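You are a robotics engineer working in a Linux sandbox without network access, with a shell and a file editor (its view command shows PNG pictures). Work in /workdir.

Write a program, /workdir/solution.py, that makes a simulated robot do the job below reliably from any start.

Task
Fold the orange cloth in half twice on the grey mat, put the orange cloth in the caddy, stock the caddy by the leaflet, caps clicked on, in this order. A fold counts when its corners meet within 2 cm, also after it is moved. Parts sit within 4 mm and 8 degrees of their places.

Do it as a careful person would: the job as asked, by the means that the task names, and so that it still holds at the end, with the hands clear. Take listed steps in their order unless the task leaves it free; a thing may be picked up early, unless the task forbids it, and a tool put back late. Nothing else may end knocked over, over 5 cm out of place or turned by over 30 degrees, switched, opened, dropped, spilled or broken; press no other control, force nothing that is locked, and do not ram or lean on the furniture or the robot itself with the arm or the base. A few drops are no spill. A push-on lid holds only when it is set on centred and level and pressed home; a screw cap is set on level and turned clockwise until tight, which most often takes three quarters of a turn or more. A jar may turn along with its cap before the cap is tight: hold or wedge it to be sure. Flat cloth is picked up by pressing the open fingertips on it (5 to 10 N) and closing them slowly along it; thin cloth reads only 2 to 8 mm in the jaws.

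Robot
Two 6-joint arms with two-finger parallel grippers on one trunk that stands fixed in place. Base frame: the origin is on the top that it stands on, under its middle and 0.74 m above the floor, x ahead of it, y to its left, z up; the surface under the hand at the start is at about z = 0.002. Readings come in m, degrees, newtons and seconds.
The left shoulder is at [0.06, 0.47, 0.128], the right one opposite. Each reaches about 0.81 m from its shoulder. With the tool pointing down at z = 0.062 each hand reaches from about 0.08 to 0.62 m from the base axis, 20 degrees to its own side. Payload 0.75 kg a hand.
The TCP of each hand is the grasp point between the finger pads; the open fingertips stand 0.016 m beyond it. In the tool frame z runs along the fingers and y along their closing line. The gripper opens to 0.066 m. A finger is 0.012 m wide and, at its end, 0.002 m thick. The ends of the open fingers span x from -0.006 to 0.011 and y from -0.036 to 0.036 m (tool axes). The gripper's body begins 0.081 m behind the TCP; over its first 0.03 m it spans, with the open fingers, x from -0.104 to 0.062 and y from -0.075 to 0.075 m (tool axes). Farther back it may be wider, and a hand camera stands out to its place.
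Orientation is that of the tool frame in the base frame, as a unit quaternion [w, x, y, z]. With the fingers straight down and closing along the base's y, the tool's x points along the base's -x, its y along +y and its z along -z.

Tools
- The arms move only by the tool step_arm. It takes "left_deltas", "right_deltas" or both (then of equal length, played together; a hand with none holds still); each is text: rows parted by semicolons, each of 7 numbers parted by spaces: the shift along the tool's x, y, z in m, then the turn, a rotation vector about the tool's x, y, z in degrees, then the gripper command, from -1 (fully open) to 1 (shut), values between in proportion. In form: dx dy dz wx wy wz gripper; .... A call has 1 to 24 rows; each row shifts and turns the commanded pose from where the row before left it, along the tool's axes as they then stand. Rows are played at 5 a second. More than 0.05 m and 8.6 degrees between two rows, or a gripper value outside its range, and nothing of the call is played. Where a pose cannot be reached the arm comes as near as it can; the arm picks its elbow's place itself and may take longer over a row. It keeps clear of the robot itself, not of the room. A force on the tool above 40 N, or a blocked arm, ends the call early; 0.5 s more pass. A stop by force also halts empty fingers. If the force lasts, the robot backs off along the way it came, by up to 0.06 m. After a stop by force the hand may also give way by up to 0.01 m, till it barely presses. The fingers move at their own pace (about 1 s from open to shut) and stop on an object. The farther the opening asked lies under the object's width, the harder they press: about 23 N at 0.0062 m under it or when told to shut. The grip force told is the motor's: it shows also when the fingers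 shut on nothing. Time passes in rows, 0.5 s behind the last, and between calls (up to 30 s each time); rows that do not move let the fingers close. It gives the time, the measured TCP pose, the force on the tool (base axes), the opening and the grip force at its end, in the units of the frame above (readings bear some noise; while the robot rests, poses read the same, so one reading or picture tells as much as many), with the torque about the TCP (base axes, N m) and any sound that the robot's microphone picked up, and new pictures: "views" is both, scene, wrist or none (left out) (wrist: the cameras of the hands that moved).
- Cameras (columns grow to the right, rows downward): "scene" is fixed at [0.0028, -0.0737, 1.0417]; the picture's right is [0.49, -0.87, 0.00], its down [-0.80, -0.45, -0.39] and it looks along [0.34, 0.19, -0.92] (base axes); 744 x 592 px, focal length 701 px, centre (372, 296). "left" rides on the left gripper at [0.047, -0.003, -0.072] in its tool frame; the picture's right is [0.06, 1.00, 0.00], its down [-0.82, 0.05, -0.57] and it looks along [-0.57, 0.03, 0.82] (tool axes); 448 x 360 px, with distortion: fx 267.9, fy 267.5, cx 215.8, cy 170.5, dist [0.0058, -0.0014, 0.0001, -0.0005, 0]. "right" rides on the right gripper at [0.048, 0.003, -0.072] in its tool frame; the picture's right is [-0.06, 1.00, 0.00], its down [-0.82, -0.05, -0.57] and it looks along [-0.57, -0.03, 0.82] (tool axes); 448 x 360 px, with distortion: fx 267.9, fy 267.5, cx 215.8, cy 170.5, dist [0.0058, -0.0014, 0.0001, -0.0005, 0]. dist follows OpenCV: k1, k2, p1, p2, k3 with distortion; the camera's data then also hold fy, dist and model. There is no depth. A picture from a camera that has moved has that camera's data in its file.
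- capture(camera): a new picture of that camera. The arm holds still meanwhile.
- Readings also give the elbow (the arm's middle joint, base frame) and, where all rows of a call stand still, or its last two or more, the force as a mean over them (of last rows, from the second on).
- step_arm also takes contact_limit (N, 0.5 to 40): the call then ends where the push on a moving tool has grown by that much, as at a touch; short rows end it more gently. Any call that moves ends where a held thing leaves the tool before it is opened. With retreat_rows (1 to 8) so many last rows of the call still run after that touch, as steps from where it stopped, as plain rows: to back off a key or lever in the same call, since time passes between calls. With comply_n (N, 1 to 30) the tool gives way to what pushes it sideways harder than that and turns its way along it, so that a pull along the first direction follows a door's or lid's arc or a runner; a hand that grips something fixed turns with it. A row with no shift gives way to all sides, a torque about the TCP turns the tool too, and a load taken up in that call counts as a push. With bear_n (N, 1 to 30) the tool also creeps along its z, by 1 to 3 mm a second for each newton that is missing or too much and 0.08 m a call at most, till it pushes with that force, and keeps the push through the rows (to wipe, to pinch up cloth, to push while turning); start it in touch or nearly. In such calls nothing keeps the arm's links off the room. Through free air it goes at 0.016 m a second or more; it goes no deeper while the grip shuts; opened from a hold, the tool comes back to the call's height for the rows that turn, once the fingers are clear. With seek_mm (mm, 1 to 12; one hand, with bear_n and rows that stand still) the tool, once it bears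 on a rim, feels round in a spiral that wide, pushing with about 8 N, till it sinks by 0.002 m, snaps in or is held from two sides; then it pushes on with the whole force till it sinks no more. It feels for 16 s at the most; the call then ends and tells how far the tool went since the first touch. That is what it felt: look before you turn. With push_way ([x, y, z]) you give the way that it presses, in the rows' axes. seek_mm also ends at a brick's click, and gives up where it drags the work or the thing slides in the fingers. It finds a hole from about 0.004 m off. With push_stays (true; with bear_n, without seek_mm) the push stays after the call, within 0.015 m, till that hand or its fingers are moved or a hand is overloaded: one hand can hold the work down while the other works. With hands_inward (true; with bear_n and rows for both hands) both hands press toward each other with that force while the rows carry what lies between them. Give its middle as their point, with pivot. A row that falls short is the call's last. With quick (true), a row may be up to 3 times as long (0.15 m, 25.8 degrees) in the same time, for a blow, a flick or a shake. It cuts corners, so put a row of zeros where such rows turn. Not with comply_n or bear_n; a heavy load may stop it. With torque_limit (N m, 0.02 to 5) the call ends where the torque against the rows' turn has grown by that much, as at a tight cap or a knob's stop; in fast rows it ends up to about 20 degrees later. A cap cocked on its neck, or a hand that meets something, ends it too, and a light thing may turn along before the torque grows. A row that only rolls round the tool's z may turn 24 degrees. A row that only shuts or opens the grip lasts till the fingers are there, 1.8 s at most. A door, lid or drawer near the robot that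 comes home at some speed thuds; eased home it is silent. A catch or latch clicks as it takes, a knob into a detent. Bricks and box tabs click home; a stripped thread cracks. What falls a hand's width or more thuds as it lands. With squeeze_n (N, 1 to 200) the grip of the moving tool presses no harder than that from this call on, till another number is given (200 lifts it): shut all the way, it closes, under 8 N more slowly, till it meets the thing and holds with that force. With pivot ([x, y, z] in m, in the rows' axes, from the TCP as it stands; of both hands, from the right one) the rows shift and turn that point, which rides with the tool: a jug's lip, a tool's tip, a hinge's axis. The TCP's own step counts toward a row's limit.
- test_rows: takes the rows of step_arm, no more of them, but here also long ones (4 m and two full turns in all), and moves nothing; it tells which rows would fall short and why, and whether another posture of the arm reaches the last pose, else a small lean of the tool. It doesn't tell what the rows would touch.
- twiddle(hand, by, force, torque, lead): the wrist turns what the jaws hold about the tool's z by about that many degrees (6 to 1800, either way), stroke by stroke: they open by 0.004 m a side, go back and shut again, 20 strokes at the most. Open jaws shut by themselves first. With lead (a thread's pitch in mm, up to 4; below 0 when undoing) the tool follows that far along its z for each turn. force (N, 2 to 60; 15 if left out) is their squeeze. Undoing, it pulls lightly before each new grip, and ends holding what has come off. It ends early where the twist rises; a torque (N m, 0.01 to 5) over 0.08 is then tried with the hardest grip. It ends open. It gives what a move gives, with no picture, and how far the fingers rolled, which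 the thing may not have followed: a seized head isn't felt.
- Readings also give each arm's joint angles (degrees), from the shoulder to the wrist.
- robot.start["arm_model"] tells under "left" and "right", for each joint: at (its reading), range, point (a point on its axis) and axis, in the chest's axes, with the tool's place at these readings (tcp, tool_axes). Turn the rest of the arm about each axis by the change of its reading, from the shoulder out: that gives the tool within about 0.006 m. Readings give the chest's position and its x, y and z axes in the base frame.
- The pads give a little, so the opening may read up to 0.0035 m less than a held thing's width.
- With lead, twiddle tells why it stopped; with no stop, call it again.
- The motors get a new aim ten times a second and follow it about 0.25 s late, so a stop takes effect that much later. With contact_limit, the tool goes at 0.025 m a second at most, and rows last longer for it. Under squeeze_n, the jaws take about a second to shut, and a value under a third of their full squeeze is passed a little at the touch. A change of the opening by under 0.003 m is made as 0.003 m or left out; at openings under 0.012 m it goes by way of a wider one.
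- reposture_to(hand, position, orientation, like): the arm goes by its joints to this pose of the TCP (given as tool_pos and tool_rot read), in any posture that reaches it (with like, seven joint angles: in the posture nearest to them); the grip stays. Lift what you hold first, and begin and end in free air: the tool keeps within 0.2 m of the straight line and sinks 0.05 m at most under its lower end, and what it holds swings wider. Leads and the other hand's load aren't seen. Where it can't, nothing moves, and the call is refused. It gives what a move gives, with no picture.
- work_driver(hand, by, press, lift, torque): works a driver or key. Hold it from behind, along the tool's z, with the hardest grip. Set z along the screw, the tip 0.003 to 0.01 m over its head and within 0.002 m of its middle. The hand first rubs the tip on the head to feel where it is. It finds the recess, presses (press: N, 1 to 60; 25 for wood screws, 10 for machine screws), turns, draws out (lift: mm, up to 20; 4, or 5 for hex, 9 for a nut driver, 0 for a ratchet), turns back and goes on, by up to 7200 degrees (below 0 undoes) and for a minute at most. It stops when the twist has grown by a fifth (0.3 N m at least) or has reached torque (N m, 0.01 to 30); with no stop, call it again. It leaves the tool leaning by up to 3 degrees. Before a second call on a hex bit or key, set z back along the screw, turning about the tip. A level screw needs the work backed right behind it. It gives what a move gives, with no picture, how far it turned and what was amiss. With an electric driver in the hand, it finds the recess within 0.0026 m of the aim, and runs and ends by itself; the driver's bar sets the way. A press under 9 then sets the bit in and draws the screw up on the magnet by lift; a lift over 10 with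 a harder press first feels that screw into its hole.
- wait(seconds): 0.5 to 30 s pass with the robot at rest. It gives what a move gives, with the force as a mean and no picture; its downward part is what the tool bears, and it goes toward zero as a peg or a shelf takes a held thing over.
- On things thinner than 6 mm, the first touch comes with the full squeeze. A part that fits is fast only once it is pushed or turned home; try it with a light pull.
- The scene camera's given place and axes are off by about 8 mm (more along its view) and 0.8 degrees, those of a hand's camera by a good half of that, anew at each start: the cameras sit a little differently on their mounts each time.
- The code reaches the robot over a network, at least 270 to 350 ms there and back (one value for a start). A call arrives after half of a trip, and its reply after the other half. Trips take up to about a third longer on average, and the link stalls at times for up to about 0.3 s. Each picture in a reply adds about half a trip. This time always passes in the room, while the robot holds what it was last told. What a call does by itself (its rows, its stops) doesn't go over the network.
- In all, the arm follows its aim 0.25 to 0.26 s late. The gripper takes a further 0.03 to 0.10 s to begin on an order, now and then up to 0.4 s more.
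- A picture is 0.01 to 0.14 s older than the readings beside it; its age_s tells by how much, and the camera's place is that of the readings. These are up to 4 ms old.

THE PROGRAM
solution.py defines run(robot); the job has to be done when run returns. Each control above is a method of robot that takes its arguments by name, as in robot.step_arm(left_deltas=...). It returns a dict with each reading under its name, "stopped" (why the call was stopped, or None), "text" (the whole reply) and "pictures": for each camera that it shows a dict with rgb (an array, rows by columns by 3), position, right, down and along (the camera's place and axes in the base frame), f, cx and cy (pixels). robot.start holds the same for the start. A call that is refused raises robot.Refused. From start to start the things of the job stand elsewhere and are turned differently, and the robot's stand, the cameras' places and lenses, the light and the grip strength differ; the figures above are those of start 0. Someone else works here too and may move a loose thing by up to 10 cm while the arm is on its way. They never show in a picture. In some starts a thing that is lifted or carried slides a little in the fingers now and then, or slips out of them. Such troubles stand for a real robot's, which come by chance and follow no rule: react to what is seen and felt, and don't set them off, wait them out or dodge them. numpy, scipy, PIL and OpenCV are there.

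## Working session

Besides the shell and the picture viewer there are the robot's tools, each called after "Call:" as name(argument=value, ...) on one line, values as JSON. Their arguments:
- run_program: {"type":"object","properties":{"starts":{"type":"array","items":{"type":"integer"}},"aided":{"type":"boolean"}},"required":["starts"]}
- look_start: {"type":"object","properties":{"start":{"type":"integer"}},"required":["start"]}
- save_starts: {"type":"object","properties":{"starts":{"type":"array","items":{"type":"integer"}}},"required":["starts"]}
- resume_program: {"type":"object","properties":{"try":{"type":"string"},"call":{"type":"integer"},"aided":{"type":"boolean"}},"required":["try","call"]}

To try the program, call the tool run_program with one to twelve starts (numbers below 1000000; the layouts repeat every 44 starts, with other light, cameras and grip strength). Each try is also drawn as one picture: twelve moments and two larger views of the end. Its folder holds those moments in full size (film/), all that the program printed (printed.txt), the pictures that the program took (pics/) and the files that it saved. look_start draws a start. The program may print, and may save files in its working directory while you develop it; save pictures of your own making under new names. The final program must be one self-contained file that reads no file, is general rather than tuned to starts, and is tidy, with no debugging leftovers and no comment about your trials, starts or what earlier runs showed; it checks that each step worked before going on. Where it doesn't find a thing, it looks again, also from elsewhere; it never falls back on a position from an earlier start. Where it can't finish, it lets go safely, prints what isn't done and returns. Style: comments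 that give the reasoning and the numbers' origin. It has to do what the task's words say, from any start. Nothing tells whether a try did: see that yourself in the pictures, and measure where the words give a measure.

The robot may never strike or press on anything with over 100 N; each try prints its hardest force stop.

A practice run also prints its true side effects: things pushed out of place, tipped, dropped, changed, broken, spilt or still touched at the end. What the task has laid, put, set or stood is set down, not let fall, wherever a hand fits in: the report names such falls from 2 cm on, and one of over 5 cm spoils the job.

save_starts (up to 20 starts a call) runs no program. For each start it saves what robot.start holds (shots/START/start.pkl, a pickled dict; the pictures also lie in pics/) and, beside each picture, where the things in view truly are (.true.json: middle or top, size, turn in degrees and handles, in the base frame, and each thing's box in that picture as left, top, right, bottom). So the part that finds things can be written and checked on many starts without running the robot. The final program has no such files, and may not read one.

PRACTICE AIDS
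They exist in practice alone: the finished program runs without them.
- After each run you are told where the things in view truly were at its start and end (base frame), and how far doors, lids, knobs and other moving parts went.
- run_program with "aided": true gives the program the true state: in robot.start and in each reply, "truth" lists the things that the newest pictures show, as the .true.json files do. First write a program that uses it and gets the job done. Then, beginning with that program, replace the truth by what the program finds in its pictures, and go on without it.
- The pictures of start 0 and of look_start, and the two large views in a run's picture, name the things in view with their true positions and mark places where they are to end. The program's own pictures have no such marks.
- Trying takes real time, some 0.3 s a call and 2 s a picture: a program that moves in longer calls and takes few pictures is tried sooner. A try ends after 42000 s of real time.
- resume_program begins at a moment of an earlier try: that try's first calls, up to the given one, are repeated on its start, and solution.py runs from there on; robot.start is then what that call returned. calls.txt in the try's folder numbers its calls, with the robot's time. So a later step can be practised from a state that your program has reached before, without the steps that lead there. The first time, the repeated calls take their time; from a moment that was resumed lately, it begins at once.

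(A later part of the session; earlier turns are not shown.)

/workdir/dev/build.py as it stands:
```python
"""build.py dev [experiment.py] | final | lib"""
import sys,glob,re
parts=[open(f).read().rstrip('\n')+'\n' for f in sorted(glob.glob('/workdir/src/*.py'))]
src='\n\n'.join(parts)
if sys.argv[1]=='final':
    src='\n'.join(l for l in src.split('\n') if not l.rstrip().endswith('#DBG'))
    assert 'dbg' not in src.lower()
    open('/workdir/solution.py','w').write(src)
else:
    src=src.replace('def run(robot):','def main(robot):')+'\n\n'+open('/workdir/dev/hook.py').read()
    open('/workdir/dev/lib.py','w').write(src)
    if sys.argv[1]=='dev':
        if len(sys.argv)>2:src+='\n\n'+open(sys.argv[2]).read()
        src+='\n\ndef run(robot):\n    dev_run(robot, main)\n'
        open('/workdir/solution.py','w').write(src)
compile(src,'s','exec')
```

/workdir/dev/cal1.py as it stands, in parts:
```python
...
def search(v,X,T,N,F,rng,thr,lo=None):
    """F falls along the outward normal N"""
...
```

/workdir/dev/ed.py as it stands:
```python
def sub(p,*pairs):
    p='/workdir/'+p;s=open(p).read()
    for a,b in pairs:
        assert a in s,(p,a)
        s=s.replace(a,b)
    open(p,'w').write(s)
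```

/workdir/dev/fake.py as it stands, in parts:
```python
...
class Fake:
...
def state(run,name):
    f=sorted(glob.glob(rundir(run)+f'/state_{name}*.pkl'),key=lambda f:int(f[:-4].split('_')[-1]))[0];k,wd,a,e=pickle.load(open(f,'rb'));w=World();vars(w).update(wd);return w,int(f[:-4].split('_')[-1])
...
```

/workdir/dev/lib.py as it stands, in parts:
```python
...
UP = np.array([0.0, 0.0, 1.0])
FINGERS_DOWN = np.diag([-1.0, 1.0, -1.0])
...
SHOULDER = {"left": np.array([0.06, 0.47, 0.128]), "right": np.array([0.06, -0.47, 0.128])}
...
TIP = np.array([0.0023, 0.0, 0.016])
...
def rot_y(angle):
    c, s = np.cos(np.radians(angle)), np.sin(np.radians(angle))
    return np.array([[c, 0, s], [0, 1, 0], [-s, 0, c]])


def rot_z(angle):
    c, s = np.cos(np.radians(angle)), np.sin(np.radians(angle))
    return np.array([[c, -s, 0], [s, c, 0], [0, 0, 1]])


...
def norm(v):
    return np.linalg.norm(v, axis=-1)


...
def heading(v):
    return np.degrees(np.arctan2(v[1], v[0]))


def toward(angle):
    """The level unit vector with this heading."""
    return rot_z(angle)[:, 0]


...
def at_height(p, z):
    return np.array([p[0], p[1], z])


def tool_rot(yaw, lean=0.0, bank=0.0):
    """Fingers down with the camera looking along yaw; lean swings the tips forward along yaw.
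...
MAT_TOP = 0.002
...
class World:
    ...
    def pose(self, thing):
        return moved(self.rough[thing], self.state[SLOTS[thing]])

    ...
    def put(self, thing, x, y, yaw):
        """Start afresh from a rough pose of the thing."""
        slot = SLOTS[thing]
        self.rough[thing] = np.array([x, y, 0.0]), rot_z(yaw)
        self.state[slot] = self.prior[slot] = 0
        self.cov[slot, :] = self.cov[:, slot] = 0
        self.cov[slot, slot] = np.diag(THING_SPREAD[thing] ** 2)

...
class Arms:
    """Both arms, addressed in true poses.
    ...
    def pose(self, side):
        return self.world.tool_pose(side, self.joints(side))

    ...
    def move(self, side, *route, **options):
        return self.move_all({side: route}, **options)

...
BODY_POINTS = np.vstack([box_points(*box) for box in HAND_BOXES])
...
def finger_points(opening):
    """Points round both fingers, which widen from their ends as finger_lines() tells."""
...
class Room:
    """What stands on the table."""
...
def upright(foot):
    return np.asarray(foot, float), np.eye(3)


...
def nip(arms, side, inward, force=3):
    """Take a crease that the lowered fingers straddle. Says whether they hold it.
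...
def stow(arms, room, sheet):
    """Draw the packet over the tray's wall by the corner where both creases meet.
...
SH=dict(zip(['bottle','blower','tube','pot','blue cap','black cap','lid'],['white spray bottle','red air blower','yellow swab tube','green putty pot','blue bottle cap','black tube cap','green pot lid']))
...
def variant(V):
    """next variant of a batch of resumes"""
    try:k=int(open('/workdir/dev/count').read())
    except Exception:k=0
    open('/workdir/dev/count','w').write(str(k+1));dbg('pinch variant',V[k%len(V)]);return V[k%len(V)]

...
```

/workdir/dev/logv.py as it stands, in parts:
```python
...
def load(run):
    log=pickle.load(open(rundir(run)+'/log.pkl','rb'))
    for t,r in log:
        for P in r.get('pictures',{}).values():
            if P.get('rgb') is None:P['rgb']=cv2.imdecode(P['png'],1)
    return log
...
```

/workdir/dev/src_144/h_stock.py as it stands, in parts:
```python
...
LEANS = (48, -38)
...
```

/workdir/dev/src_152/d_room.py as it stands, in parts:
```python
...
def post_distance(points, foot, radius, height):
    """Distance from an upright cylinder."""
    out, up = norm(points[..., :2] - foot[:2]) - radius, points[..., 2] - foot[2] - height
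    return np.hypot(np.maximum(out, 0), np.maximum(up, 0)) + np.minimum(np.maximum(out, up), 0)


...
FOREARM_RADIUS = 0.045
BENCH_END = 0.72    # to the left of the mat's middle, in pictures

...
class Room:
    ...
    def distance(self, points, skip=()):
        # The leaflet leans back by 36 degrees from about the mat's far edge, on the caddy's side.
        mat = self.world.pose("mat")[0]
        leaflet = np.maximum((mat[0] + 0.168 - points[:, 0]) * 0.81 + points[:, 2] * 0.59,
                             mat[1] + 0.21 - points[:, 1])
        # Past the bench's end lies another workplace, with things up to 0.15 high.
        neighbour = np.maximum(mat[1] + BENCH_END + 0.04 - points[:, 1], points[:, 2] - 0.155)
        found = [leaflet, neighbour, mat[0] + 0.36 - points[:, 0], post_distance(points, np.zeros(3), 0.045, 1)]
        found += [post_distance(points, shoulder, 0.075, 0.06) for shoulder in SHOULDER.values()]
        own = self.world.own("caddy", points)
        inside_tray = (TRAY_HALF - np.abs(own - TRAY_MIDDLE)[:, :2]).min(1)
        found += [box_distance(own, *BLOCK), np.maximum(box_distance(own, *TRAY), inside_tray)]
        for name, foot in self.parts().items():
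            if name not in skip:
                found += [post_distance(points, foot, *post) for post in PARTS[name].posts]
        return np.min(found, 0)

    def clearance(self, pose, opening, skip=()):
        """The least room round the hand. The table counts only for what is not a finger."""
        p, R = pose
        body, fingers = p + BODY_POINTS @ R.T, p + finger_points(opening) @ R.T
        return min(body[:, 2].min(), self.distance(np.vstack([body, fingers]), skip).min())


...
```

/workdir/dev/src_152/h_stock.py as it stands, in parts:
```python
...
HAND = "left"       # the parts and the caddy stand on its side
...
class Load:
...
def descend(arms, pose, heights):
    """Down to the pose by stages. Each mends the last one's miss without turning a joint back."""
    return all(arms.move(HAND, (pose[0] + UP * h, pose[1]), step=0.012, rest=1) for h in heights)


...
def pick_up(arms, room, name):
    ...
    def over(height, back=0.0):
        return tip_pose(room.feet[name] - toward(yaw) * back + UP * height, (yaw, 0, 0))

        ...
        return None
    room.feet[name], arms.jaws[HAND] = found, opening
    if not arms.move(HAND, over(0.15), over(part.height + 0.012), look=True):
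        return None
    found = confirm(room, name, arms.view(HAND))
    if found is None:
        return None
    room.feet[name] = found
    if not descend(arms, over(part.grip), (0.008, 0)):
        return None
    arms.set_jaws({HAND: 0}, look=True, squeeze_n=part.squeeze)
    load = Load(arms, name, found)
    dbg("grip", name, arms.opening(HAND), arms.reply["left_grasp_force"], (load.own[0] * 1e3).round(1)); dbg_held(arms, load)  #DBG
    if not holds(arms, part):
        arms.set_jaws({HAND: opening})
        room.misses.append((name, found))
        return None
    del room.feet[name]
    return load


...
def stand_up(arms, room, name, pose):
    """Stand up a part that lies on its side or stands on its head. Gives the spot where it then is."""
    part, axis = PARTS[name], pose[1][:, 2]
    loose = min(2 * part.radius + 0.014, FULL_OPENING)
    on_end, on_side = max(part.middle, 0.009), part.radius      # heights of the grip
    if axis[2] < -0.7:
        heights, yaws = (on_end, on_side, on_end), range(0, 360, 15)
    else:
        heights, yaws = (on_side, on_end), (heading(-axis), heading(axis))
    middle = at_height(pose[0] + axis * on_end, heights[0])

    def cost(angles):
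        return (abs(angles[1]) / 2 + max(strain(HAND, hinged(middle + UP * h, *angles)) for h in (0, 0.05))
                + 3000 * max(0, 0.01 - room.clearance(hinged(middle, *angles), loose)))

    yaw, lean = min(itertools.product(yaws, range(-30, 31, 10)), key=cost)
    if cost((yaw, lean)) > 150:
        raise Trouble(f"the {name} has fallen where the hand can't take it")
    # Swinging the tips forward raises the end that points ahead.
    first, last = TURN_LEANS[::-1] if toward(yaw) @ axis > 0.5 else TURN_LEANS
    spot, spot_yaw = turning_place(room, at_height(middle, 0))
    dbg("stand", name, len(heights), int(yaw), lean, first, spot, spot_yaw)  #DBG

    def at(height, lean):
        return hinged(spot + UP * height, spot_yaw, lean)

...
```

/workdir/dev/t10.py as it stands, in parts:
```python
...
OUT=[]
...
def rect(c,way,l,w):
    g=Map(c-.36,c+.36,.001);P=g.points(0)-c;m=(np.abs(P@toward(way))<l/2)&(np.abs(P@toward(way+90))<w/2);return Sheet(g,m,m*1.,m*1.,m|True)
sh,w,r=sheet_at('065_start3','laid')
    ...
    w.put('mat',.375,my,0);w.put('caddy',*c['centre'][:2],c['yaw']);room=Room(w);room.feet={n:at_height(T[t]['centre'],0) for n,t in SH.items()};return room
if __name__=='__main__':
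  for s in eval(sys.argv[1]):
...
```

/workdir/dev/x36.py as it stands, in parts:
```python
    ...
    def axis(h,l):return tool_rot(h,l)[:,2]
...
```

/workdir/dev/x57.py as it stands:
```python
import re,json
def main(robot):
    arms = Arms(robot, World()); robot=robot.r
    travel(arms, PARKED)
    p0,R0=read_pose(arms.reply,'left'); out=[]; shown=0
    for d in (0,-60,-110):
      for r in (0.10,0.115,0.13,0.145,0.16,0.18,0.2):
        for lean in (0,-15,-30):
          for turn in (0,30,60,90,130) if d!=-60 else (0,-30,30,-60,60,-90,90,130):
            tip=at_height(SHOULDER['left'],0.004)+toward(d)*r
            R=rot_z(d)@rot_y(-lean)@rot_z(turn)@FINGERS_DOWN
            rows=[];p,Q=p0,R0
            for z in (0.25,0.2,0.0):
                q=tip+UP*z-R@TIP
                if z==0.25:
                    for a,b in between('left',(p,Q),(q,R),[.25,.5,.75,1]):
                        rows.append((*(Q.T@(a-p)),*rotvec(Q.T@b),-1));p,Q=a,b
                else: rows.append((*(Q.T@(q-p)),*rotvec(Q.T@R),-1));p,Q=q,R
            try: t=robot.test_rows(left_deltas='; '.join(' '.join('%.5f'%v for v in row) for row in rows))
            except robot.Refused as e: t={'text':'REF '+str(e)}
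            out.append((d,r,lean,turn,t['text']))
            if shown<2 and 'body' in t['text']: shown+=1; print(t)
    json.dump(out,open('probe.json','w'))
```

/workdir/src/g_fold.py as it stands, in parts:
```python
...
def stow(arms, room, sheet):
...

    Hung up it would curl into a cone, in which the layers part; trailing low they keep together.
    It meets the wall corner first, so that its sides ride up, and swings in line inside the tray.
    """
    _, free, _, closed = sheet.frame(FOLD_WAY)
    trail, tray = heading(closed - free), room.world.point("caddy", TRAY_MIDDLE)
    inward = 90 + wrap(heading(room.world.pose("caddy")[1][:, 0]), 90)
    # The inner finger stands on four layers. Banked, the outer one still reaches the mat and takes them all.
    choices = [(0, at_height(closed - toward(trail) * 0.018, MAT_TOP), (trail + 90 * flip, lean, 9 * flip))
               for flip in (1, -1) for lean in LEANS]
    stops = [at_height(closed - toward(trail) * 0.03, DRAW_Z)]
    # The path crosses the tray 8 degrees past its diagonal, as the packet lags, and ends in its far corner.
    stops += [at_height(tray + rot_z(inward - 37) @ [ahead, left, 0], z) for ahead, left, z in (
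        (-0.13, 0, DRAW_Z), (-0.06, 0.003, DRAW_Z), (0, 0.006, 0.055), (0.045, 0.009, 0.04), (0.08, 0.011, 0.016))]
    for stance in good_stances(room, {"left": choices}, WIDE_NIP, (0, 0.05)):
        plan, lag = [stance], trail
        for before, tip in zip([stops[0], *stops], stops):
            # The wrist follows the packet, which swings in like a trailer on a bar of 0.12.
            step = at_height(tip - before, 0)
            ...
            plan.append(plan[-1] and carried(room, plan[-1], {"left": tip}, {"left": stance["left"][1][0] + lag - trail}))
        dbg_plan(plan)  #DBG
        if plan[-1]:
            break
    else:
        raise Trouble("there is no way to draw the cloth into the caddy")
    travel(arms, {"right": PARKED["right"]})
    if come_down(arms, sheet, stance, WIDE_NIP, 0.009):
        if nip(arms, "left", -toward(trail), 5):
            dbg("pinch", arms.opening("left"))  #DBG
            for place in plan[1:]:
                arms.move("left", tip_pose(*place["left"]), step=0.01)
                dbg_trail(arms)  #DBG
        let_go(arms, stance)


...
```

Call:
run_program(starts=[23], aided=true)

```text
start 23: the program ran to its end; ended at 149 s after 379 calls; force stops 0; side effects: none; picture: runs/155_start23/film.png
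truly, at the start (base frame, m): orange cloth middle [0.387, -0.221, 0.021], its own corners [[0.296, -0.166, 0.003], [0.341, -0.241, 0.003], [0.479, -0.316, 0.005], [0.442, -0.118, 0.004]], 33% lying open; grey mat top [0.375, -0.195, 0.002], turned -90.0 degrees; caddy top [0.446, 0.15, 0.004], turned -90.0 degrees; white spray bottle middle [0.235, 0.143, 0.048], turned 94.0 degrees; red air blower middle [0.121, 0.349, 0.059], turned -39.0 degrees; yellow swab tube middle [0.249, 0.086, 0.039], turned -57.0 degrees; green putty pot middle [0.14, -0.036, 0.022], turned -171.0 degrees; blue bottle cap middle [0.495, 0.307, 0.015], turned 98.0 degrees; black tube cap middle [0.242, 0.312, 0.009], turned -45.0 degrees; green pot lid middle [0.156, 0.124, 0.008], turned -100.0 degrees; blue data lead middle [0.427, -0.503, 0.002]; yellow data lead middle [0.33, -0.503, 0.002]; teal cleaning caddy middle [0.415, 0.15, 0.017], turned -90.0 degrees; blue data plug middle [0.403, -0.595, 0.004], turned 90.0 degrees; yellow data plug middle [0.354, -0.595, 0.004], turned 90.0 degrees; blue data plug middle [0.451, -0.595, 0.004], turned 90.0 degrees
truly, at the end (base frame, m): orange cloth middle [0.387, -0.221, 0.021], its own corners [[0.296, -0.166, 0.003], [0.341, -0.241, 0.003], [0.479, -0.316, 0.005], [0.442, -0.118, 0.004]], 33% lying open; grey mat top [0.375, -0.195, 0.002], turned -90.0 degrees; caddy top [0.446, 0.15, 0.004], turned -90.0 degrees; white spray bottle middle [0.235, 0.143, 0.048], turned 94.0 degrees; red air blower middle [0.121, 0.349, 0.059], turned -39.0 degrees; yellow swab tube middle [0.249, 0.086, 0.039], turned -57.0 degrees; green putty pot middle [0.14, -0.036, 0.022], turned -171.0 degrees; blue bottle cap middle [0.495, 0.307,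 0.015], turned 98.0 degrees; black tube cap middle [0.242, 0.312, 0.009], turned -45.0 degrees; green pot lid middle [0.156, 0.124, 0.008], turned -100.0 degrees; red data lead middle [0.233, -0.503, 0.002]; yellow data lead middle [0.33, -0.503, 0.002]; red data plug middle [0.257, -0.595, 0.004], turned 90.0 degrees; yellow data plug middle [0.306, -0.595, 0.004], turned 90.0 degrees; blue data lead middle [0.427, -0.503, 0.002]; yellow data plug middle [0.354, -0.595, 0.004], turned 90.0 degrees
 'truth': [{'name': 'orange cloth', 'centre': [0.387, -0.221, 0.021], 'corners': [[0.357, -0.274, 0.016], [0.479, -0.316, 0.005], [0.442, -0.118, 0.004], [0.292, -0.171, 0.013]], 'top_z': 0.065, 'own_corners': [[0.296, -0.166, 0.003], [0.341, -0.241, 0.003], [0.479, -0.316, 0.005], [0.442, -0.118, 0.004]], 'lies_open': 0.33}, {'name': 'grey mat', 'top': [0.375, -0.195, 0.002], 'size': [0.416, 0.376], 'yaw': -90.0}, {'name': 'caddy', 'top': [0.446, 0.15, 0.004], 'size': [0.192, 0.18], 'yaw': -90.0}, {'name': 'white spray bottle', 'centre': [0.235, 0.143, 0.048], 'size': [0.032, 0.032, 0.096], 'yaw': 94.0, 'tilt': 0, 'foot_top_z': [0.0, 0.096]}, {'name': 'red air blower', 'centre': [0.121, 0.349, 0.059], 'size': [0.047, 0.047, 0.118], 'yaw': -39.0, 'tilt': 0, 'foot_top_z': [0.0, 0.118]}, {'name': 'yellow swab tube', 'centre': [0.249, 0.086, 0.039], 'size': [0.025, 0.025, 0.077], 'yaw': -57.0, 'tilt': 0, 'foot_top_z': [0.0, 0.077]}, {'name': 'green putty pot', 'centre': [0.14, -0.036, 0.022], 'size': [0.034, 0.034, 0.044], 'yaw': -171.0, 'tilt': 0, 'foot_top_z': [0.0, 0.044]}, {'name': 'blue bottle cap', 'centre': [0.495, 0.307, 0.015], 'size': [0.024, 0.024, 0.029], 'yaw': 98.0, 'tilt': 0, 'foot_top_z': [0.0, 0.029]}, {'name': 'black tube cap', 'centre': [0.242, 0.312, 0.009],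 'size': [0.026, 0.026, 0.017], 'yaw': -45.0, 'tilt': 0, 'foot_top_z': [0.0, 0.017]}, {'name': 'green pot lid', 'centre': [0.156, 0.124, 0.008], 'size': [0.036, 0.036, 0.015], 'yaw': -100.0, 'tilt': 0, 'foot_top_z': [0.0, 0.015]}, {'name': 'yellow data lead', 'centre': [0.33, -0.503, 0.002], 'corners': [[0.306, -0.577, 0.004], [0.354, -0.577, 0.004], [0.347, -0.443, 0.002], [0.313, -0.443, 0.002]], 'top_z': 0.005}, {'name': 'blue data lead', 'centre': [0.427, -0.503, 0.002], 'corners': [[0.403, -0.577, 0.004], [0.451, -0.577, 0.004], [0.444, -0.443, 0.002], [0.41, -0.443, 0.002]], 'top_z': 0.005}, {'name': 'yellow data plug', 'centre': [0.354, -0.595, 0.004], 'size': [0.008, 0.016, 0.03], 'yaw': 90.0, 'tilt': 90, 'foot_top_z': [0.0, 0.009]}, {'name': 'blue data plug', 'centre': [0.403, -0.595, 0.004], 'size': [0.008, 0.016, 0.03], 'yaw': 90.0, 'tilt': 90, 'foot_top_z': [0.0, 0.009]}, {'name': 'teal cleaning caddy', 'centre': [0.415, 0.15, 0.017], 'size': [0.2, 0.25, 0.034], 'yaw': -90.0, 'tilt': 0, 'foot_top_z': [0.0, 0.034]}, {'name': 'blue data plug', 'centre': [0.451, -0.595, 0.004], 'size': [0.008, 0.016, 0.03], 'yaw': 90.0, 'tilt': 90, 'foot_top_z': [0.0, 0.009]}], 'pictures': {}}
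```

```bash
cd /workdir; head -c 900 runs/155_start23/printed.txt; echo; python - <<'E'
import json,re,collections
O=json.load(open('runs/155_start23/probe.json'))
seen=set()
for o in O:
    t=re.sub(r'truth.*','',o[4],flags=re.S); k=re.sub(r'[\d.]+','',t)
    if k not in seen and len(seen)<6: seen.add(k); print(o[:4],t[:420].replace('\n',' / '))
E
```

```text
{'stopped': None, 'text': "left hand would fall short: row 6 (row 6: the arm would meet the robot's body; short by 0.082 m and 0.0 degrees; no clear posture reaches the last pose from here)", 'left hand would fall short': "row 6 (row 6: the arm would meet the robot's body; short by 0.082 m and 0.0 degrees; no clear posture reaches the last pose from here)", 'truth': [{'name': 'orange cloth', 'centre': [0.387, -0.221, 0.021], 'corners': [[0.357, -0.274, 0.016], [0.479, -0.316, 0.005], [0.442, -0.118, 0.004], [0.292, -0.171, 0.013]], 'top_z': 0.065, 'own_corners': [[0.296, -0.166, 0.003], [0.341, -0.241, 0.003], [0.479, -0.316, 0.005], [0.442, -0.118, 0.004]], 'lies_open': 0.33}, {'name': 'grey mat', 'top': [0.375, -0.195, 0.002], 'size': [0.416, 0.376], 'yaw': -90.0}, {'name': 'caddy', 'top': [0.446, 0.15, 0.004], 'size': [0.192, 0.18], 'yaw': -90.0}, {'name': 'white spray bottle', 'centr
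[0, 0.1, 0, 0] left hand would fall short: row 6 (row 6: the arm would meet the robot's body; short by 0.082 m and 0.0 degrees; no clear posture reaches the last pose from here)
[0, 0.115, -15, 0] left hand would fall short: row 6 (row 6: the arm would meet the robot's body; short by 0.08 m and 0.0 degrees; no clear posture reaches the last pose from here; it does with the tool turned by [-10.0, 11.0, 3.0] degrees about the base axes)
[0, 0.115, -30, 0] left hand would fall short: row 6 (row 6: the arm would meet the robot's body; short by 0.078 m and 0.0 degrees; another posture of the arm reaches the last pose)
[0, 0.13, -15, 0] every row is in reach
[0, 0.13, -15, 30] left hand would fall short: row 6 (row 6: the arm would meet the robot's body; short by 0.076 m and 0.0 degrees; no clear posture reaches the last pose from here; it does with the tool turned by [25.0, 15.0, -7.0] degrees about the base axes)
[0, 0.145, 0, 130] left hand would fall short: row 6 (row 6: the arm would meet the robot's body; short by 0.063 m and 0.0 degrees; no clear posture reaches the last pose from here; it does with the tool turned by [3.0, 30.0, 0.0] degrees about the base axes)
```

```bash
cd /workdir; python - <<'E'
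import json,re,collections
O=json.load(open('runs/155_start23/probe.json'))
T=collections.OrderedDict()
for d,r,l,t,x in O:
    m=re.search(r'row (\d).*?short by ([\d.]+)',x)
    v='.' if not m else ('%d'%(float(m[2])*1e3) if m[1]=='6' else 'r'+m[1])+('' if 'body' in x else '?')
    T.setdefault((d,l,t),[]).append(v)
print('r',(0.10,0.115,0.13,0.145,0.16,0.18,0.2))
for k in sorted(T,key=lambda k:(-k[0],-k[1],k[2])):print(k,' '.join('%4s'%v for v in T[k]))
E
```

```text
r (0.1, 0.115, 0.13, 0.145, 0.16, 0.18, 0.2)
(0, 0, 0)   82   82   24    .    .    .    .
(0, 0, 30)   82   82   82   48   17    .    .
(0, 0, 60)   87   81   81   77   44    .    .
(0, 0, 90)   97   82   82   74   46    .    .
(0, 0, 130)   87   81   79   63   36    .    .
(0, -15, 0)   84   80    .    .    .    .    .
(0, -15, 30)   78   78   76    .    .    .    .
(0, -15, 60)   75   74   74   58    .    .    .
(0, -15, 90)   85   73   73   55    .    .    .
(0, -15, 130)   76   75   72   38    .    .    .
(0, -30, 0)   86   78    .    .    .    .    .
(0, -30, 30)   81   77   70    .    .    .    .
(0, -30, 60)   69   69   67    .    .    .    .
(0, -30, 90)   66   66   66    .    .    .    .
(0, -30, 130)   71   68   65    .    .    .    .
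(-60, 0, -90)   93   85   80   79   48    .    .
(-60, 0, -60)   94   83   78   61   29    .    .
(-60, 0, -30)   85   83   54   24    .    .    .
(-60, 0, 0)   85   80   20    .    .    .    .
(-60, 0, 30)   80   80   80   52   18    .    .
(-60, 0, 60)   87   80   80   80   49    .    .
(-60, 0, 90)   99   85   80   80   48    .    .
(-60, 0, 130)   87   83   78   50   24    .    .
(-60, -15, -90)   82   76   71   70    .    .    .
(-60, -15, -60)   78   78   71   23    .    .    .
(-60, -15, -30)   82   78    .    .    .    .    .
(-60, -15, 0)   84   77    .    .    .    .    .
(-60, -15, 30)   76   76   74    .    .    .    .
(-60, -15, 60)   78   74   73   70    .    .    .
(-60, -15, 90)   85   76   71   70    .    .    .
(-60, -15, 130)   79   79   69   11    .    .    .
(-60, -30, -90)   69   69   63    .    .    .    .
(-60, -30, -60)   72   72   64    .    .    .    .
(-60, -30, -30)   84   72    .    .    .    .    .
(-60, -30, 0)   83   77    .    .    .    .    .
(-60, -30, 30)   73   73   69    .    .    .    .
(-60, -30, 60)   70   67   67    .    .    .    .
(-60, -30, 90)   69   69   64    .    .    .    .
(-60, -30, 130)   74   71    .    .    .    .    .
(-110, 0, 0)   85   83    .    .    .    .    .
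(-110, 0, 30)   86   86   85   29    .    .    .
(-110, 0, 60)   89   86   86   86   54    .    .
(-110, 0, 90)  100   86   86   86   60    .    .
(-110, 0, 130)   94   86   86   79   54    .    .
(-110, -15, 0)   86   82    .    .    .    .    .
(-110, -15, 30)   82   82   78    .    .    .    .
(-110, -15, 60)   78   78   78   76    .    .    .
(-110, -15, 90)   86   77   77   77    .    .    .
(-110, -15, 130)   87   81   80   62    .    .    .
(-110, -30, 0)   87    .    .    .    .    .    .
(-110, -30, 30)   90   80    .    .    .    .    .
(-110, -30, 60)   73   73   73    .    .    .    .
(-110, -30, 90)   70   70   70   67    .    .    .
(-110, -30, 130)   81   76   74    .    .    .    .
```

```bash
cd /workdir; cat > dev/t20.py <<'E'
"""stow plans on given layouts"""
import sys,json,os,time;sys.path.insert(0,'/workdir/dev')
from t10 import *
def lay(my,c,feet):
    w.put('mat',.375,my,0);w.put('caddy',*c);room=Room(w);room.feet={n:np.array([*p,0.]) for n,p in zip(SH,feet)};return room
L20=(-.145,(.38,.16,176),[(.226,.288),(.444,.436),(.158,.289),(.235,.105),(.382,.44),(.262,.422),(.126,.128)])
if __name__=='__main__':
    room=lay(*L20);OUT.clear();lib.come_down=lambda *a,**k:None
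    try:stow(Arms(Fake(r),w),room,rect(np.array([.274,-.075,0]),84,.14,.14))
    except Trouble as e:print(e)
    for o in OUT:print(*o)
E
python dev/build.py lib; python dev/t20.py | cut -c1-330
python - <<'E'
import sys;sys.path.insert(0,'/workdir/dev')
from lib import *
import json,re
O=json.load(open('/workdir/runs/155_start23/probe.json'))
D=[]
zs=np.arange(0,.12,.004)
for d,r,l,t,x in O:
    m=re.search(r'row (\d).*?short by ([\d.]+)',x); s=float(m[2]) if m else 0
    tip=at_height(SHOULDER['left'],0.004)+toward(d)*r;R=rot_z(d)@rot_y(-l)@rot_z(t)@FINGERS_DOWN;p=tip-R@TIP
    P=p+np.vstack([BODY_POINTS,finger_points(.066)])@R.T
    D.append((s,norm(P[:,:2]-SHOULDER['left'][:2]),P[:,2]))
res=[]
for R1 in np.arange(.09,.125,.005):
  for H1 in np.arange(.06,.1,.005):
    for R2 in (.04,.05,.06,.07):
      e=[]
      for s,rr,z in D:
        need=max(np.max(np.where(rr<R1,H1-z,0)),np.max(np.where(rr<R2,.188-z,0)),0);e.append(need-s)
      e=np.array(e);res.append((np.abs(e).mean(),R1,H1,R2,(e<-.02).sum(),(e>.02).sum()))
print(np.round(sorted(res)[:8],4))
E
```

```text
plan [{'l': [336, -24, -51, 5, -9]}, {'l': [327, -32, -51, 10, -9]}, {'l': [293, 31, -15, 0, 0]}, {'l': [336, 86, -25, 0, 0]}, {'l': [373, 133, -30, 0, 0]}, {'l': [401, 169, -33, 0, 0]}, {'l': [422, 197, -34, -5, 15]}]
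[[ 0.0061  0.115   0.085   0.04    3.     34.    ]
 [ 0.0064  0.11    0.085   0.04   18.     17.    ]
 [ 0.0066  0.11    0.09    0.04   16.     19.    ]
 [ 0.0069  0.115   0.08    0.04    3.     24.    ]
 [ 0.0071  0.115   0.09    0.04    2.     41.    ]
 [ 0.0071  0.105   0.09    0.04   27.     13.    ]
 [ 0.0075  0.105   0.085   0.04   36.     13.    ]
 [ 0.0076  0.11    0.08    0.04   21.     15.    ]]
```

```bash
cd /workdir; grep -E "^found|^heading" runs/154_start20/dbg.txt; cat > /tmp/t.py <<'E'
import sys;sys.path.insert(0,'/workdir/dev')
from t20 import *
import t10
w2,i=state('154_start20','survey');print(w2.pose('caddy')[0],heading(w2.pose('caddy')[1][:,0]),w2.pose('mat')[0])
room=lay(*L20);room.world=w2;lib.come_down=lambda *a,**k:None
for dx,dy,way in ((0,0,84),(0,0,78),(.01,0,84),(0,-.01,90),(0,.01,84),(-.01,0,72)):
    OUT.clear()
    try:stow(Arms(Fake(r),w2),room,rect(np.array([.274+dx,-.075+dy,0]),way,.14,.14))
    except Trouble as e:print(e)
    for o in OUT:print(*o)
E
python /tmp/t.py | cut -c1-300; awk '{print $3}' runs/153_start20/calls.txt | sort | uniq -c; ls runs/153_start20/pics | wc -l
```

```text
heading mat [2115, 1518]
heading caddy [1242, 91, 258, 75]
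found {'blower': [446, 436], 'tube': [157, 287], 'pot': [234, 101], 'blue cap': [384, 440], 'bottle': [226, 288], 'lid': [127, 128], 'black cap': [543, 52]}
[0.3816 0.1593 0.0023] 176.17333118566012 [ 0.3764 -0.1465 -0.    ]
plan [{'l': [336, -24, -51, 5, -9]}, {'l': [327, -32, -51, 10, -9]}, {'l': [295, 30, -16, 0, 0]}, {'l': [338, 85, -26, 0, 0]}, {'l': [375, 132, -31, 0, 0]}, {'l': [402, 168, -33, 0, 0]}, {'l': [424, 196, -34, -5, 15]}]
plan [{'l': [341, -31, -57, 10, -9]}, {'l': [331, -38, -57, 15, -9]}, {'l': [295, 30, -16, 0, 0]}, {'l': [338, 85, -26, 0, 0]}, {'l': [375, 132, -31, 0, 0]}, {'l': [402, 168, -33, 0, 0]}, {'l': [424, 196, -34, -5, 15]}]
plan [{'l': [346, -24, -51, 5, -9]}, {'l': [337, -32, -51, 10, -9]}, {'l': [295, 30, -11, 0, 0]}, {'l': [338, 85, -23, 0, 0]}, {'l': [375, 132, -29, 0, 0]}, {'l': [402, 168, -32, 0, 0]}, {'l': [424, 196, -33, -5, 15]}]
plan [{'l': [330, -29, -45, 5, -9]}, {'l': [322, -37, -45, 10, -9]}, {'l': [295, 30, -14, 0, 0]}, {'l': [338, 85, -25, 0, 0]}, {'l': [375, 132, -30, 0, 0]}, {'l': [402, 168, -32, 0, 0]}, {'l': [424, 196, -34, -5, 15]}]
there is no way to draw the cloth into the caddy
plan [{'l': [336, -39, -63, 15, -9]}, {'l': [325, -44, -63, 15, -9]}, {'l': [295, 30, -22, 0, 0]}, {'l': [338, 85, -29, 0, 0]}, {'l': [375, 132, -33, 0, 0]}, {'l': [402, 168, -34, 0, 0]}, {'l': [424, 196, -35, -5, 15]}]
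    984 s
702
```

```bash
cd /workdir; python - <<'E'
s=open('dev/x57.py').read()
a=s.index("    for d in (0,-60"); b=s.index("            rows=[]")
s=s[:a]+'''    for d in (-20,20,60,100):
      for r in (0.07,0.085,0.10,0.115,0.13,0.15):
        for lean in (0,):
          for turn in range(-150,151,30):
            tip=UP*0.004+toward(d)*r
            R=tool_rot(heading(tip-SHOULDER['left'])+turn)
'''+s[b:]
s=s.replace("if shown<2","if shown<0")
open('dev/x58.py','w').write(s)
E
python dev/build.py dev dev/x58.py
```

```text
(no output)
```

Call:
run_program(starts=[23], aided=true)

```text
start 23: the program ran to its end; ended at 105 s after 265 calls; force stops 0; side effects: none; picture: runs/156_start23/film.png
truly, at the start (base frame, m): orange cloth middle [0.387, -0.221, 0.021], its own corners [[0.296, -0.166, 0.003], [0.341, -0.241, 0.003], [0.479, -0.316, 0.005], [0.442, -0.118, 0.004]], 33% lying open; grey mat top [0.375, -0.195, 0.002], turned -90.0 degrees; caddy top [0.446, 0.15, 0.004], turned -90.0 degrees; white spray bottle middle [0.235, 0.143, 0.048], turned 94.0 degrees; red air blower middle [0.121, 0.349, 0.059], turned -39.0 degrees; yellow swab tube middle [0.249, 0.086, 0.039], turned -57.0 degrees; green putty pot middle [0.14, -0.036, 0.022], turned -171.0 degrees; blue bottle cap middle [0.495, 0.307, 0.015], turned 98.0 degrees; black tube cap middle [0.242, 0.312, 0.009], turned -45.0 degrees; green pot lid middle [0.156, 0.124, 0.008], turned -100.0 degrees; blue data lead middle [0.427, -0.503, 0.002]; yellow data lead middle [0.33, -0.503, 0.002]; teal cleaning caddy middle [0.415, 0.15, 0.017], turned -90.0 degrees; blue data plug middle [0.403, -0.595, 0.004], turned 90.0 degrees; yellow data plug middle [0.354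, -0.595, 0.004], turned 90.0 degrees; blue data plug middle [0.451, -0.595, 0.004], turned 90.0 degrees
truly, at the end (base frame, m): orange cloth middle [0.387, -0.221, 0.021], its own corners [[0.296, -0.166, 0.003], [0.341, -0.241, 0.003], [0.479, -0.316, 0.005], [0.442, -0.118, 0.004]], 33% lying open; grey mat top [0.375, -0.195, 0.002], turned -90.0 degrees; caddy top [0.446, 0.15, 0.004], turned -90.0 degrees; white spray bottle middle [0.235, 0.143, 0.048], turned 94.0 degrees; red air blower middle [0.121, 0.349, 0.059], turned -39.0 degrees; yellow swab tube middle [0.249, 0.086, 0.039], turned -57.0 degrees; green putty pot middle [0.14, -0.036, 0.022], turned -171.0 degrees; blue bottle cap middle [0.495, 0.307, 0.015], turned 98.0 degrees; black tube cap middle [0.242, 0.312, 0.009], turned -45.0 degrees; green pot lid middle [0.156, 0.124, 0.008], turned -100.0 degrees; red data lead middle [0.233, -0.503, 0.002]; yellow data lead middle [0.33, -0.503, 0.002]; red data plug middle [0.257, -0.595, 0.004], turned 90.0 degrees; yellow data plug middle [0.306, -0.595, 0.004], turned 90.0 degrees; blue data lead middle [0.427, -0.503, 0.002]; yellow data plug middle [0.354, -0.595, 0.004], turned 90.0 degrees
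```

```bash
cd /workdir; python - <<'E'
import json,re,collections
O=json.load(open('runs/156_start23/probe.json'))
T=collections.OrderedDict()
for d,r,l,t,x in O:
    m=re.search(r'row (\d).*?short by ([\d.]+)',x)
    v='.' if not m else ('%d'%(float(m[2])*1e3) if m[1]=='6' else 'r'+m[1])+('' if 'body' in x else '?')
    T.setdefault((d,r),[]).append(v)
for k in T:
    if set(T[k])!={'.'}:print(k,' '.join('%4s'%v for v in T[k]))
E
python - <<'E'
import cv2
im=cv2.imread('/workdir/runs/153_start23/film/11_737s.png');print(im.shape)
cv2.imwrite('/workdir/dev/v/a.png',cv2.resize(im[60:560,0:400],None,fx=2,fy=2,interpolation=cv2.INTER_CUBIC))
E
```

```text
(-20, 0.07)   43  136  173   63   94   83   41   25   11   57   85
(-20, 0.085)   15  109  116   39   50   49    5    .    .   34   49
(-20, 0.1)    .  r4?  r4?  r4?  r4?  r4?  r4?  r4?  r4?    4  r4?
(-20, 0.115)  r4?  r4?  r4?  r4?  r4?  r4?  r4?  r4?  r4?  r4?  r4?
(-20, 0.13)  r4?  r4?  r4?  r4?  r4?  r4?  r4?  r4?  r4?  r4?  r4?
(-20, 0.15)  r4?  r4?  r4?  r4?  r4?  r4?  r4?  r4?  r4?  r4?  r4?
(20, 0.07)   87   60  169  139   43   92   85   55   20   18   43
(20, 0.085)   51   30  124   93   23   51   50   27    .    .   20
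(20, 0.1)   18    .   75   48    .   16   16    .    .    .    .
(20, 0.115)    .    .   25    .    .    .    .    .    .    .    .
(60, 0.07)  114  120   79   r5  155   29  124  110   77   42   43
(60, 0.085)   42   52   52  184  139    .   43   50   43    .    .
(60, 0.1)    8   11   12  120  106    .   11   11    9    .    .
(60, 0.115)    .    .    .    .   62    .    .    .    .    .    .
(100, 0.07)   25   r5  202   r4   r4  183   55   r5  202  138  134
(100, 0.085)    .   10  180  105   r4   r5   65  186  166   70   33
(100, 0.1)    .    .   12   14   r4   r5   68    .   16   15    .
(100, 0.115)    .    .    .    .   r5   r5   65    .    .    .    .
(100, 0.13)    .    .    .    .    .  148   30    .    .    .    .
(400, 640, 3)
```

View /workdir/dev/v/a.png

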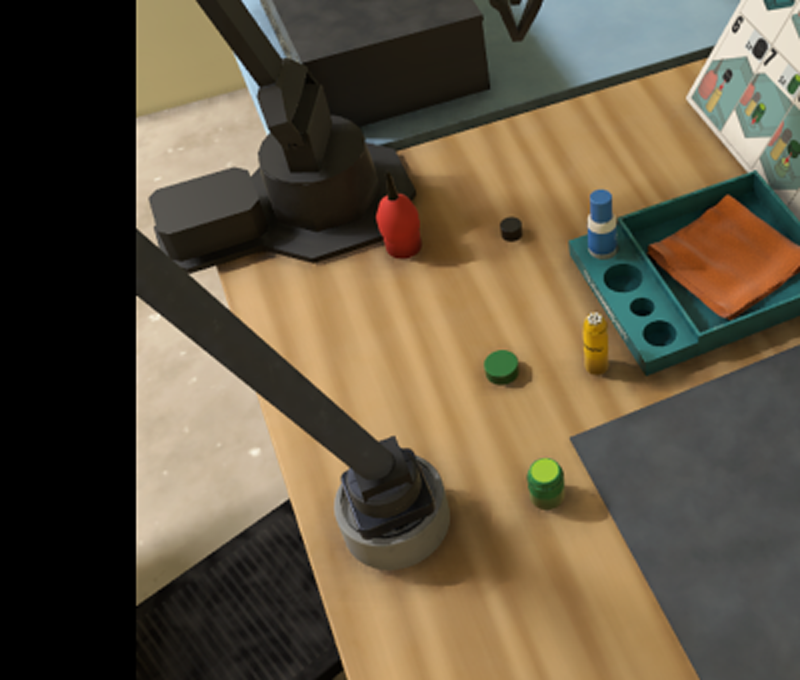

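```bash
cd /workdir; python - <<'E'
import sys; sys.path.insert(0,'dev')
from ed import sub
sub('src/d_room.py',('''        found += [post_distance(points, shoulder, 0.075, 0.06) for shoulder in SHOULDER.values()]
''','''        found += [post_distance(points, at_height(shoulder, 0), *post) for shoulder in SHOULDER.values() for post in BASE_POSTS]
'''),('''BENCH_END = 0.72''','''BASE_POSTS = ((0.105, 0.07), (0.05, 0.19))      # (radius, height) round an arm's base that test_rows keeps the hand out of
BENCH_END = 0.72'''))
sub('src/h_stock.py',('''    if not descend(arms, over(part.grip), (0.008, 0)):
        return None
''','''    if not descend(arms, over(part.grip), (0.008, 0)):
        if "robot's body" in arms.reply["text"]:    # only a leaning hand fits in there
            arms.move(HAND, over(part.height + 0.012))
            stand_up(arms, room, name, upright(room.feet.pop(name)))
        return None
'''),('''    """Stand up a part that lies on its side or stands on its head. Gives the spot where it then is."""''',
'''    """Take a part to a roomy spot, and stand it up if it lies on its side or stands on its head. Gives that spot."""'''),
('''    if axis[2] < -0.7:
        heights, yaws = (on_end, on_side, on_end), range(0, 360, 15)
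    else:
        heights, yaws = (on_side, on_end), (heading(-axis), heading(axis))
''','''    if abs(axis[2]) < 0.7:
        heights, yaws = (on_side, on_end), (heading(-axis), heading(axis))
    else:
        heights, yaws = (on_end,) if axis[2] > 0 else (on_end, on_side, on_end), range(0, 360, 15)
'''),('''has fallen where the hand can't take it''','''is where the hand can't take it'''))
sub('src/g_fold.py',('''    choices = [(0, at_height(closed - toward(trail) * 0.018, MAT_TOP), (trail + 90 * flip, lean, 9 * flip))
               for flip in (1, -1) for lean in LEANS]
''','''    # Turned off the diagonal, it needs less room beside the caddy.
    choices = [(2 * abs(off), at_height(closed - toward(trail) * 0.018, MAT_TOP), (trail + off + 90 * flip, lean, 9 * flip))
               for flip in (1, -1) for off in (0, -12, -24, -36) for lean in LEANS]
'''),('''        if nip(arms, "left", -toward(trail), 5):
''','''        yaw, _, bank = stance["left"][1]
        if nip(arms, "left", toward(yaw + 90 * np.sign(bank)), 5):
'''))
E
python dev/build.py lib; python /tmp/t.py | cut -c1-120;  cat > /tmp/t2.py <<'E'
import sys;sys.path.insert(0,'/workdir/dev')
from t20 import *
import re
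room=lay(*L20);room.feet={}
for run,org in (('155',SHOULDER['left']),('156',np.zeros(3))):
    T={}
    for d,rr,l,t,x in json.load(open(f'/workdir/runs/{run}_start23/probe.json')):
        m=re.search(r'row (\d).*?short by ([\d.]+)',x); s=0 if not m or 'body' not in x else float(m[2]) if m[1]=='6' else .3
        tip=at_height(org,.004)+toward(d)*rr
        R=rot_z(d)@rot_y(-l)@rot_z(t)@FINGERS_DOWN if run=='155' else tool_rot(heading(tip-SHOULDER['left'])+t)
        T.setdefault((d,rr),[]).append((room.clearance((tip-R@TIP,R),.066),l,t,s))
    A=np.array([x for v in T.values() for x in v])
    print(run,[(c,int(((A[:,0]>c)&(A[:,0]<=c+.004)&(A[:,3]>0)).sum()),int(((A[:,0]>c)&(A[:,0]<=c+.004)).sum())) for c in np.arange(-.008,.03,.004).round(3).tolist()])
    for k,v in T.items():
        b=max(x for x in v if x[1]==0);b2=max(v)
        if b[3] or b2[3]:print(k,np.round(b,3),np.round(b2,3),'feasible',[x[1:3] for x in v if not x[3]])
E
python /tmp/t2.py
```

```text
[0.3816 0.1593 0.0023] 176.17333118566012 [ 0.3764 -0.1465 -0.    ]
plan [{'l': [336, -24, -51, 5, -9]}, {'l': [327, -32, -51, 10, -9]}, {'l': [295, 30, -16, 0, 0]}, {'l': [338, 85, -26, 0
plan [{'l': [341, -31, -57, 10, -9]}, {'l': [331, -38, -57, 15, -9]}, {'l': [295, 30, -16, 0, 0]}, {'l': [338, 85, -26, 
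plan [{'l': [346, -24, -51, 5, -9]}, {'l': [337, -32, -51, 10, -9]}, {'l': [295, 30, -11, 0, 0]}, {'l': [338, 85, -23, 0
plan [{'l': [330, -29, -45, 5, -9]}, {'l': [322, -37, -45, 10, -9]}, {'l': [295, 30, -14, 0, 0]}, {'l': [338, 85, -25, 0
plan [{'l': [336, -14, -75, 10, -9]}, {'l': [327, -22, -75, 10, 0]}, {'l': [295, 30, -42, 0, 0]}, {'l': [338, 85, -51, 0
plan [{'l': [336, -39, -63, 15, -9]}, {'l': [325, -44, -63, 15, -9]}, {'l': [295, 30, -22, 0, 0]}, {'l': [338, 85, -29, 
155 [(-0.008, 34, 34), (-0.004, 19, 20), (0.0, 4, 4), (0.004, 3, 11), (0.008, 8, 30), (0.012, 4, 20), (0.016, 0, 1), (0.02, 0, 22), (0.024, 0, 24), (0.028, 0, 15)]
(0, 0.1) [-0.013  0.     0.     0.082] [ -0.004 -30.      0.      0.086] feasible []
(0, 0.115) [-0.001  0.     0.     0.082] [  0.01  -30.      0.      0.078] feasible []
(0, 0.13) [0.013 0.    0.    0.024] [  0.025 -30.      0.      0.   ] feasible [(-15, 0), (-30, 0)]
(0, 0.16) [ 0.015  0.    30.     0.017] [  0.034 -30.     30.      0.   ] feasible [(0, 0), (-15, 0), (-15, 30), (-15, 60), (-15, 90), (-15, 130), (-30, 0), (-30, 30), (-30, 60), (-30, 90), (-30, 130)]
(-60, 0.1) [-0.013  0.     0.     0.085] [ -0.004 -30.      0.      0.083] feasible []
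(-60, 0.115) [-0.001  0.     0.     0.08 ] [  0.01  -30.      0.      0.077] feasible []
(-60, 0.13) [0.013 0.    0.    0.02 ] [  0.025 -30.      0.      0.   ] feasible [(-15, 0), (-15, -30), (-30, 0), (-30, -30), (-30, 130)]
(-60, 0.16) [ 0.015  0.    30.     0.018] [  0.034 -30.    -30.      0.   ] feasible [(0, 0), (0, -30), (-15, 0), (-15, -30), (-15, 30), (-15, -60), (-15, 60), (-15, -90), (-15, 90), (-15, 130), (-30, 0), (-30, -30), (-30, 30), (-30, -60), (-30, 60), (-30, -90), (-30, 90), (-30, 130)]
(-110, 0.1) [-0.013  0.     0.     0.085] [ -0.004 -30.      0.      0.087] feasible []
(-110, 0.115) [-0.001  0.     0.     0.083] [  0.01 -30.     0.     0.  ] feasible [(-30, 0)]
156 [(-0.008, 0, 19), (-0.004, 0, 7), (0.0, 0, 14), (0.004, 0, 12), (0.008, 0, 13), (0.012, 0, 5), (0.016, 0, 1), (0.02, 0, 17), (0.024, 0, 7), (0.028, 0, 9)]
(-20, 0.07) [-0.025  0.    30.     0.041] [-0.025  0.    30.     0.041] feasible []
(-20, 0.085) [-0.01   0.    30.     0.005] [-0.01   0.    30.     0.005] feasible [(0, 60), (0, 90)]
(20, 0.07) [ -0.026   0.    150.      0.043] [ -0.026   0.    150.      0.043] feasible []
(20, 0.085) [ -0.015   0.    150.      0.02 ] [ -0.015   0.    150.      0.02 ] feasible [(0, 90), (0, 120)]
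(60, 0.07) [ -0.022   0.    120.      0.042] [ -0.022   0.    120.      0.042] feasible []
(100, 0.07) [  -0.026    0.    -120.       0.3  ] [  -0.026    0.    -120.       0.3  ] feasible []
(100, 0.085) [  -0.011    0.    -120.       0.01 ] [  -0.011    0.    -120.       0.01 ] feasible [(0, -150)]
```

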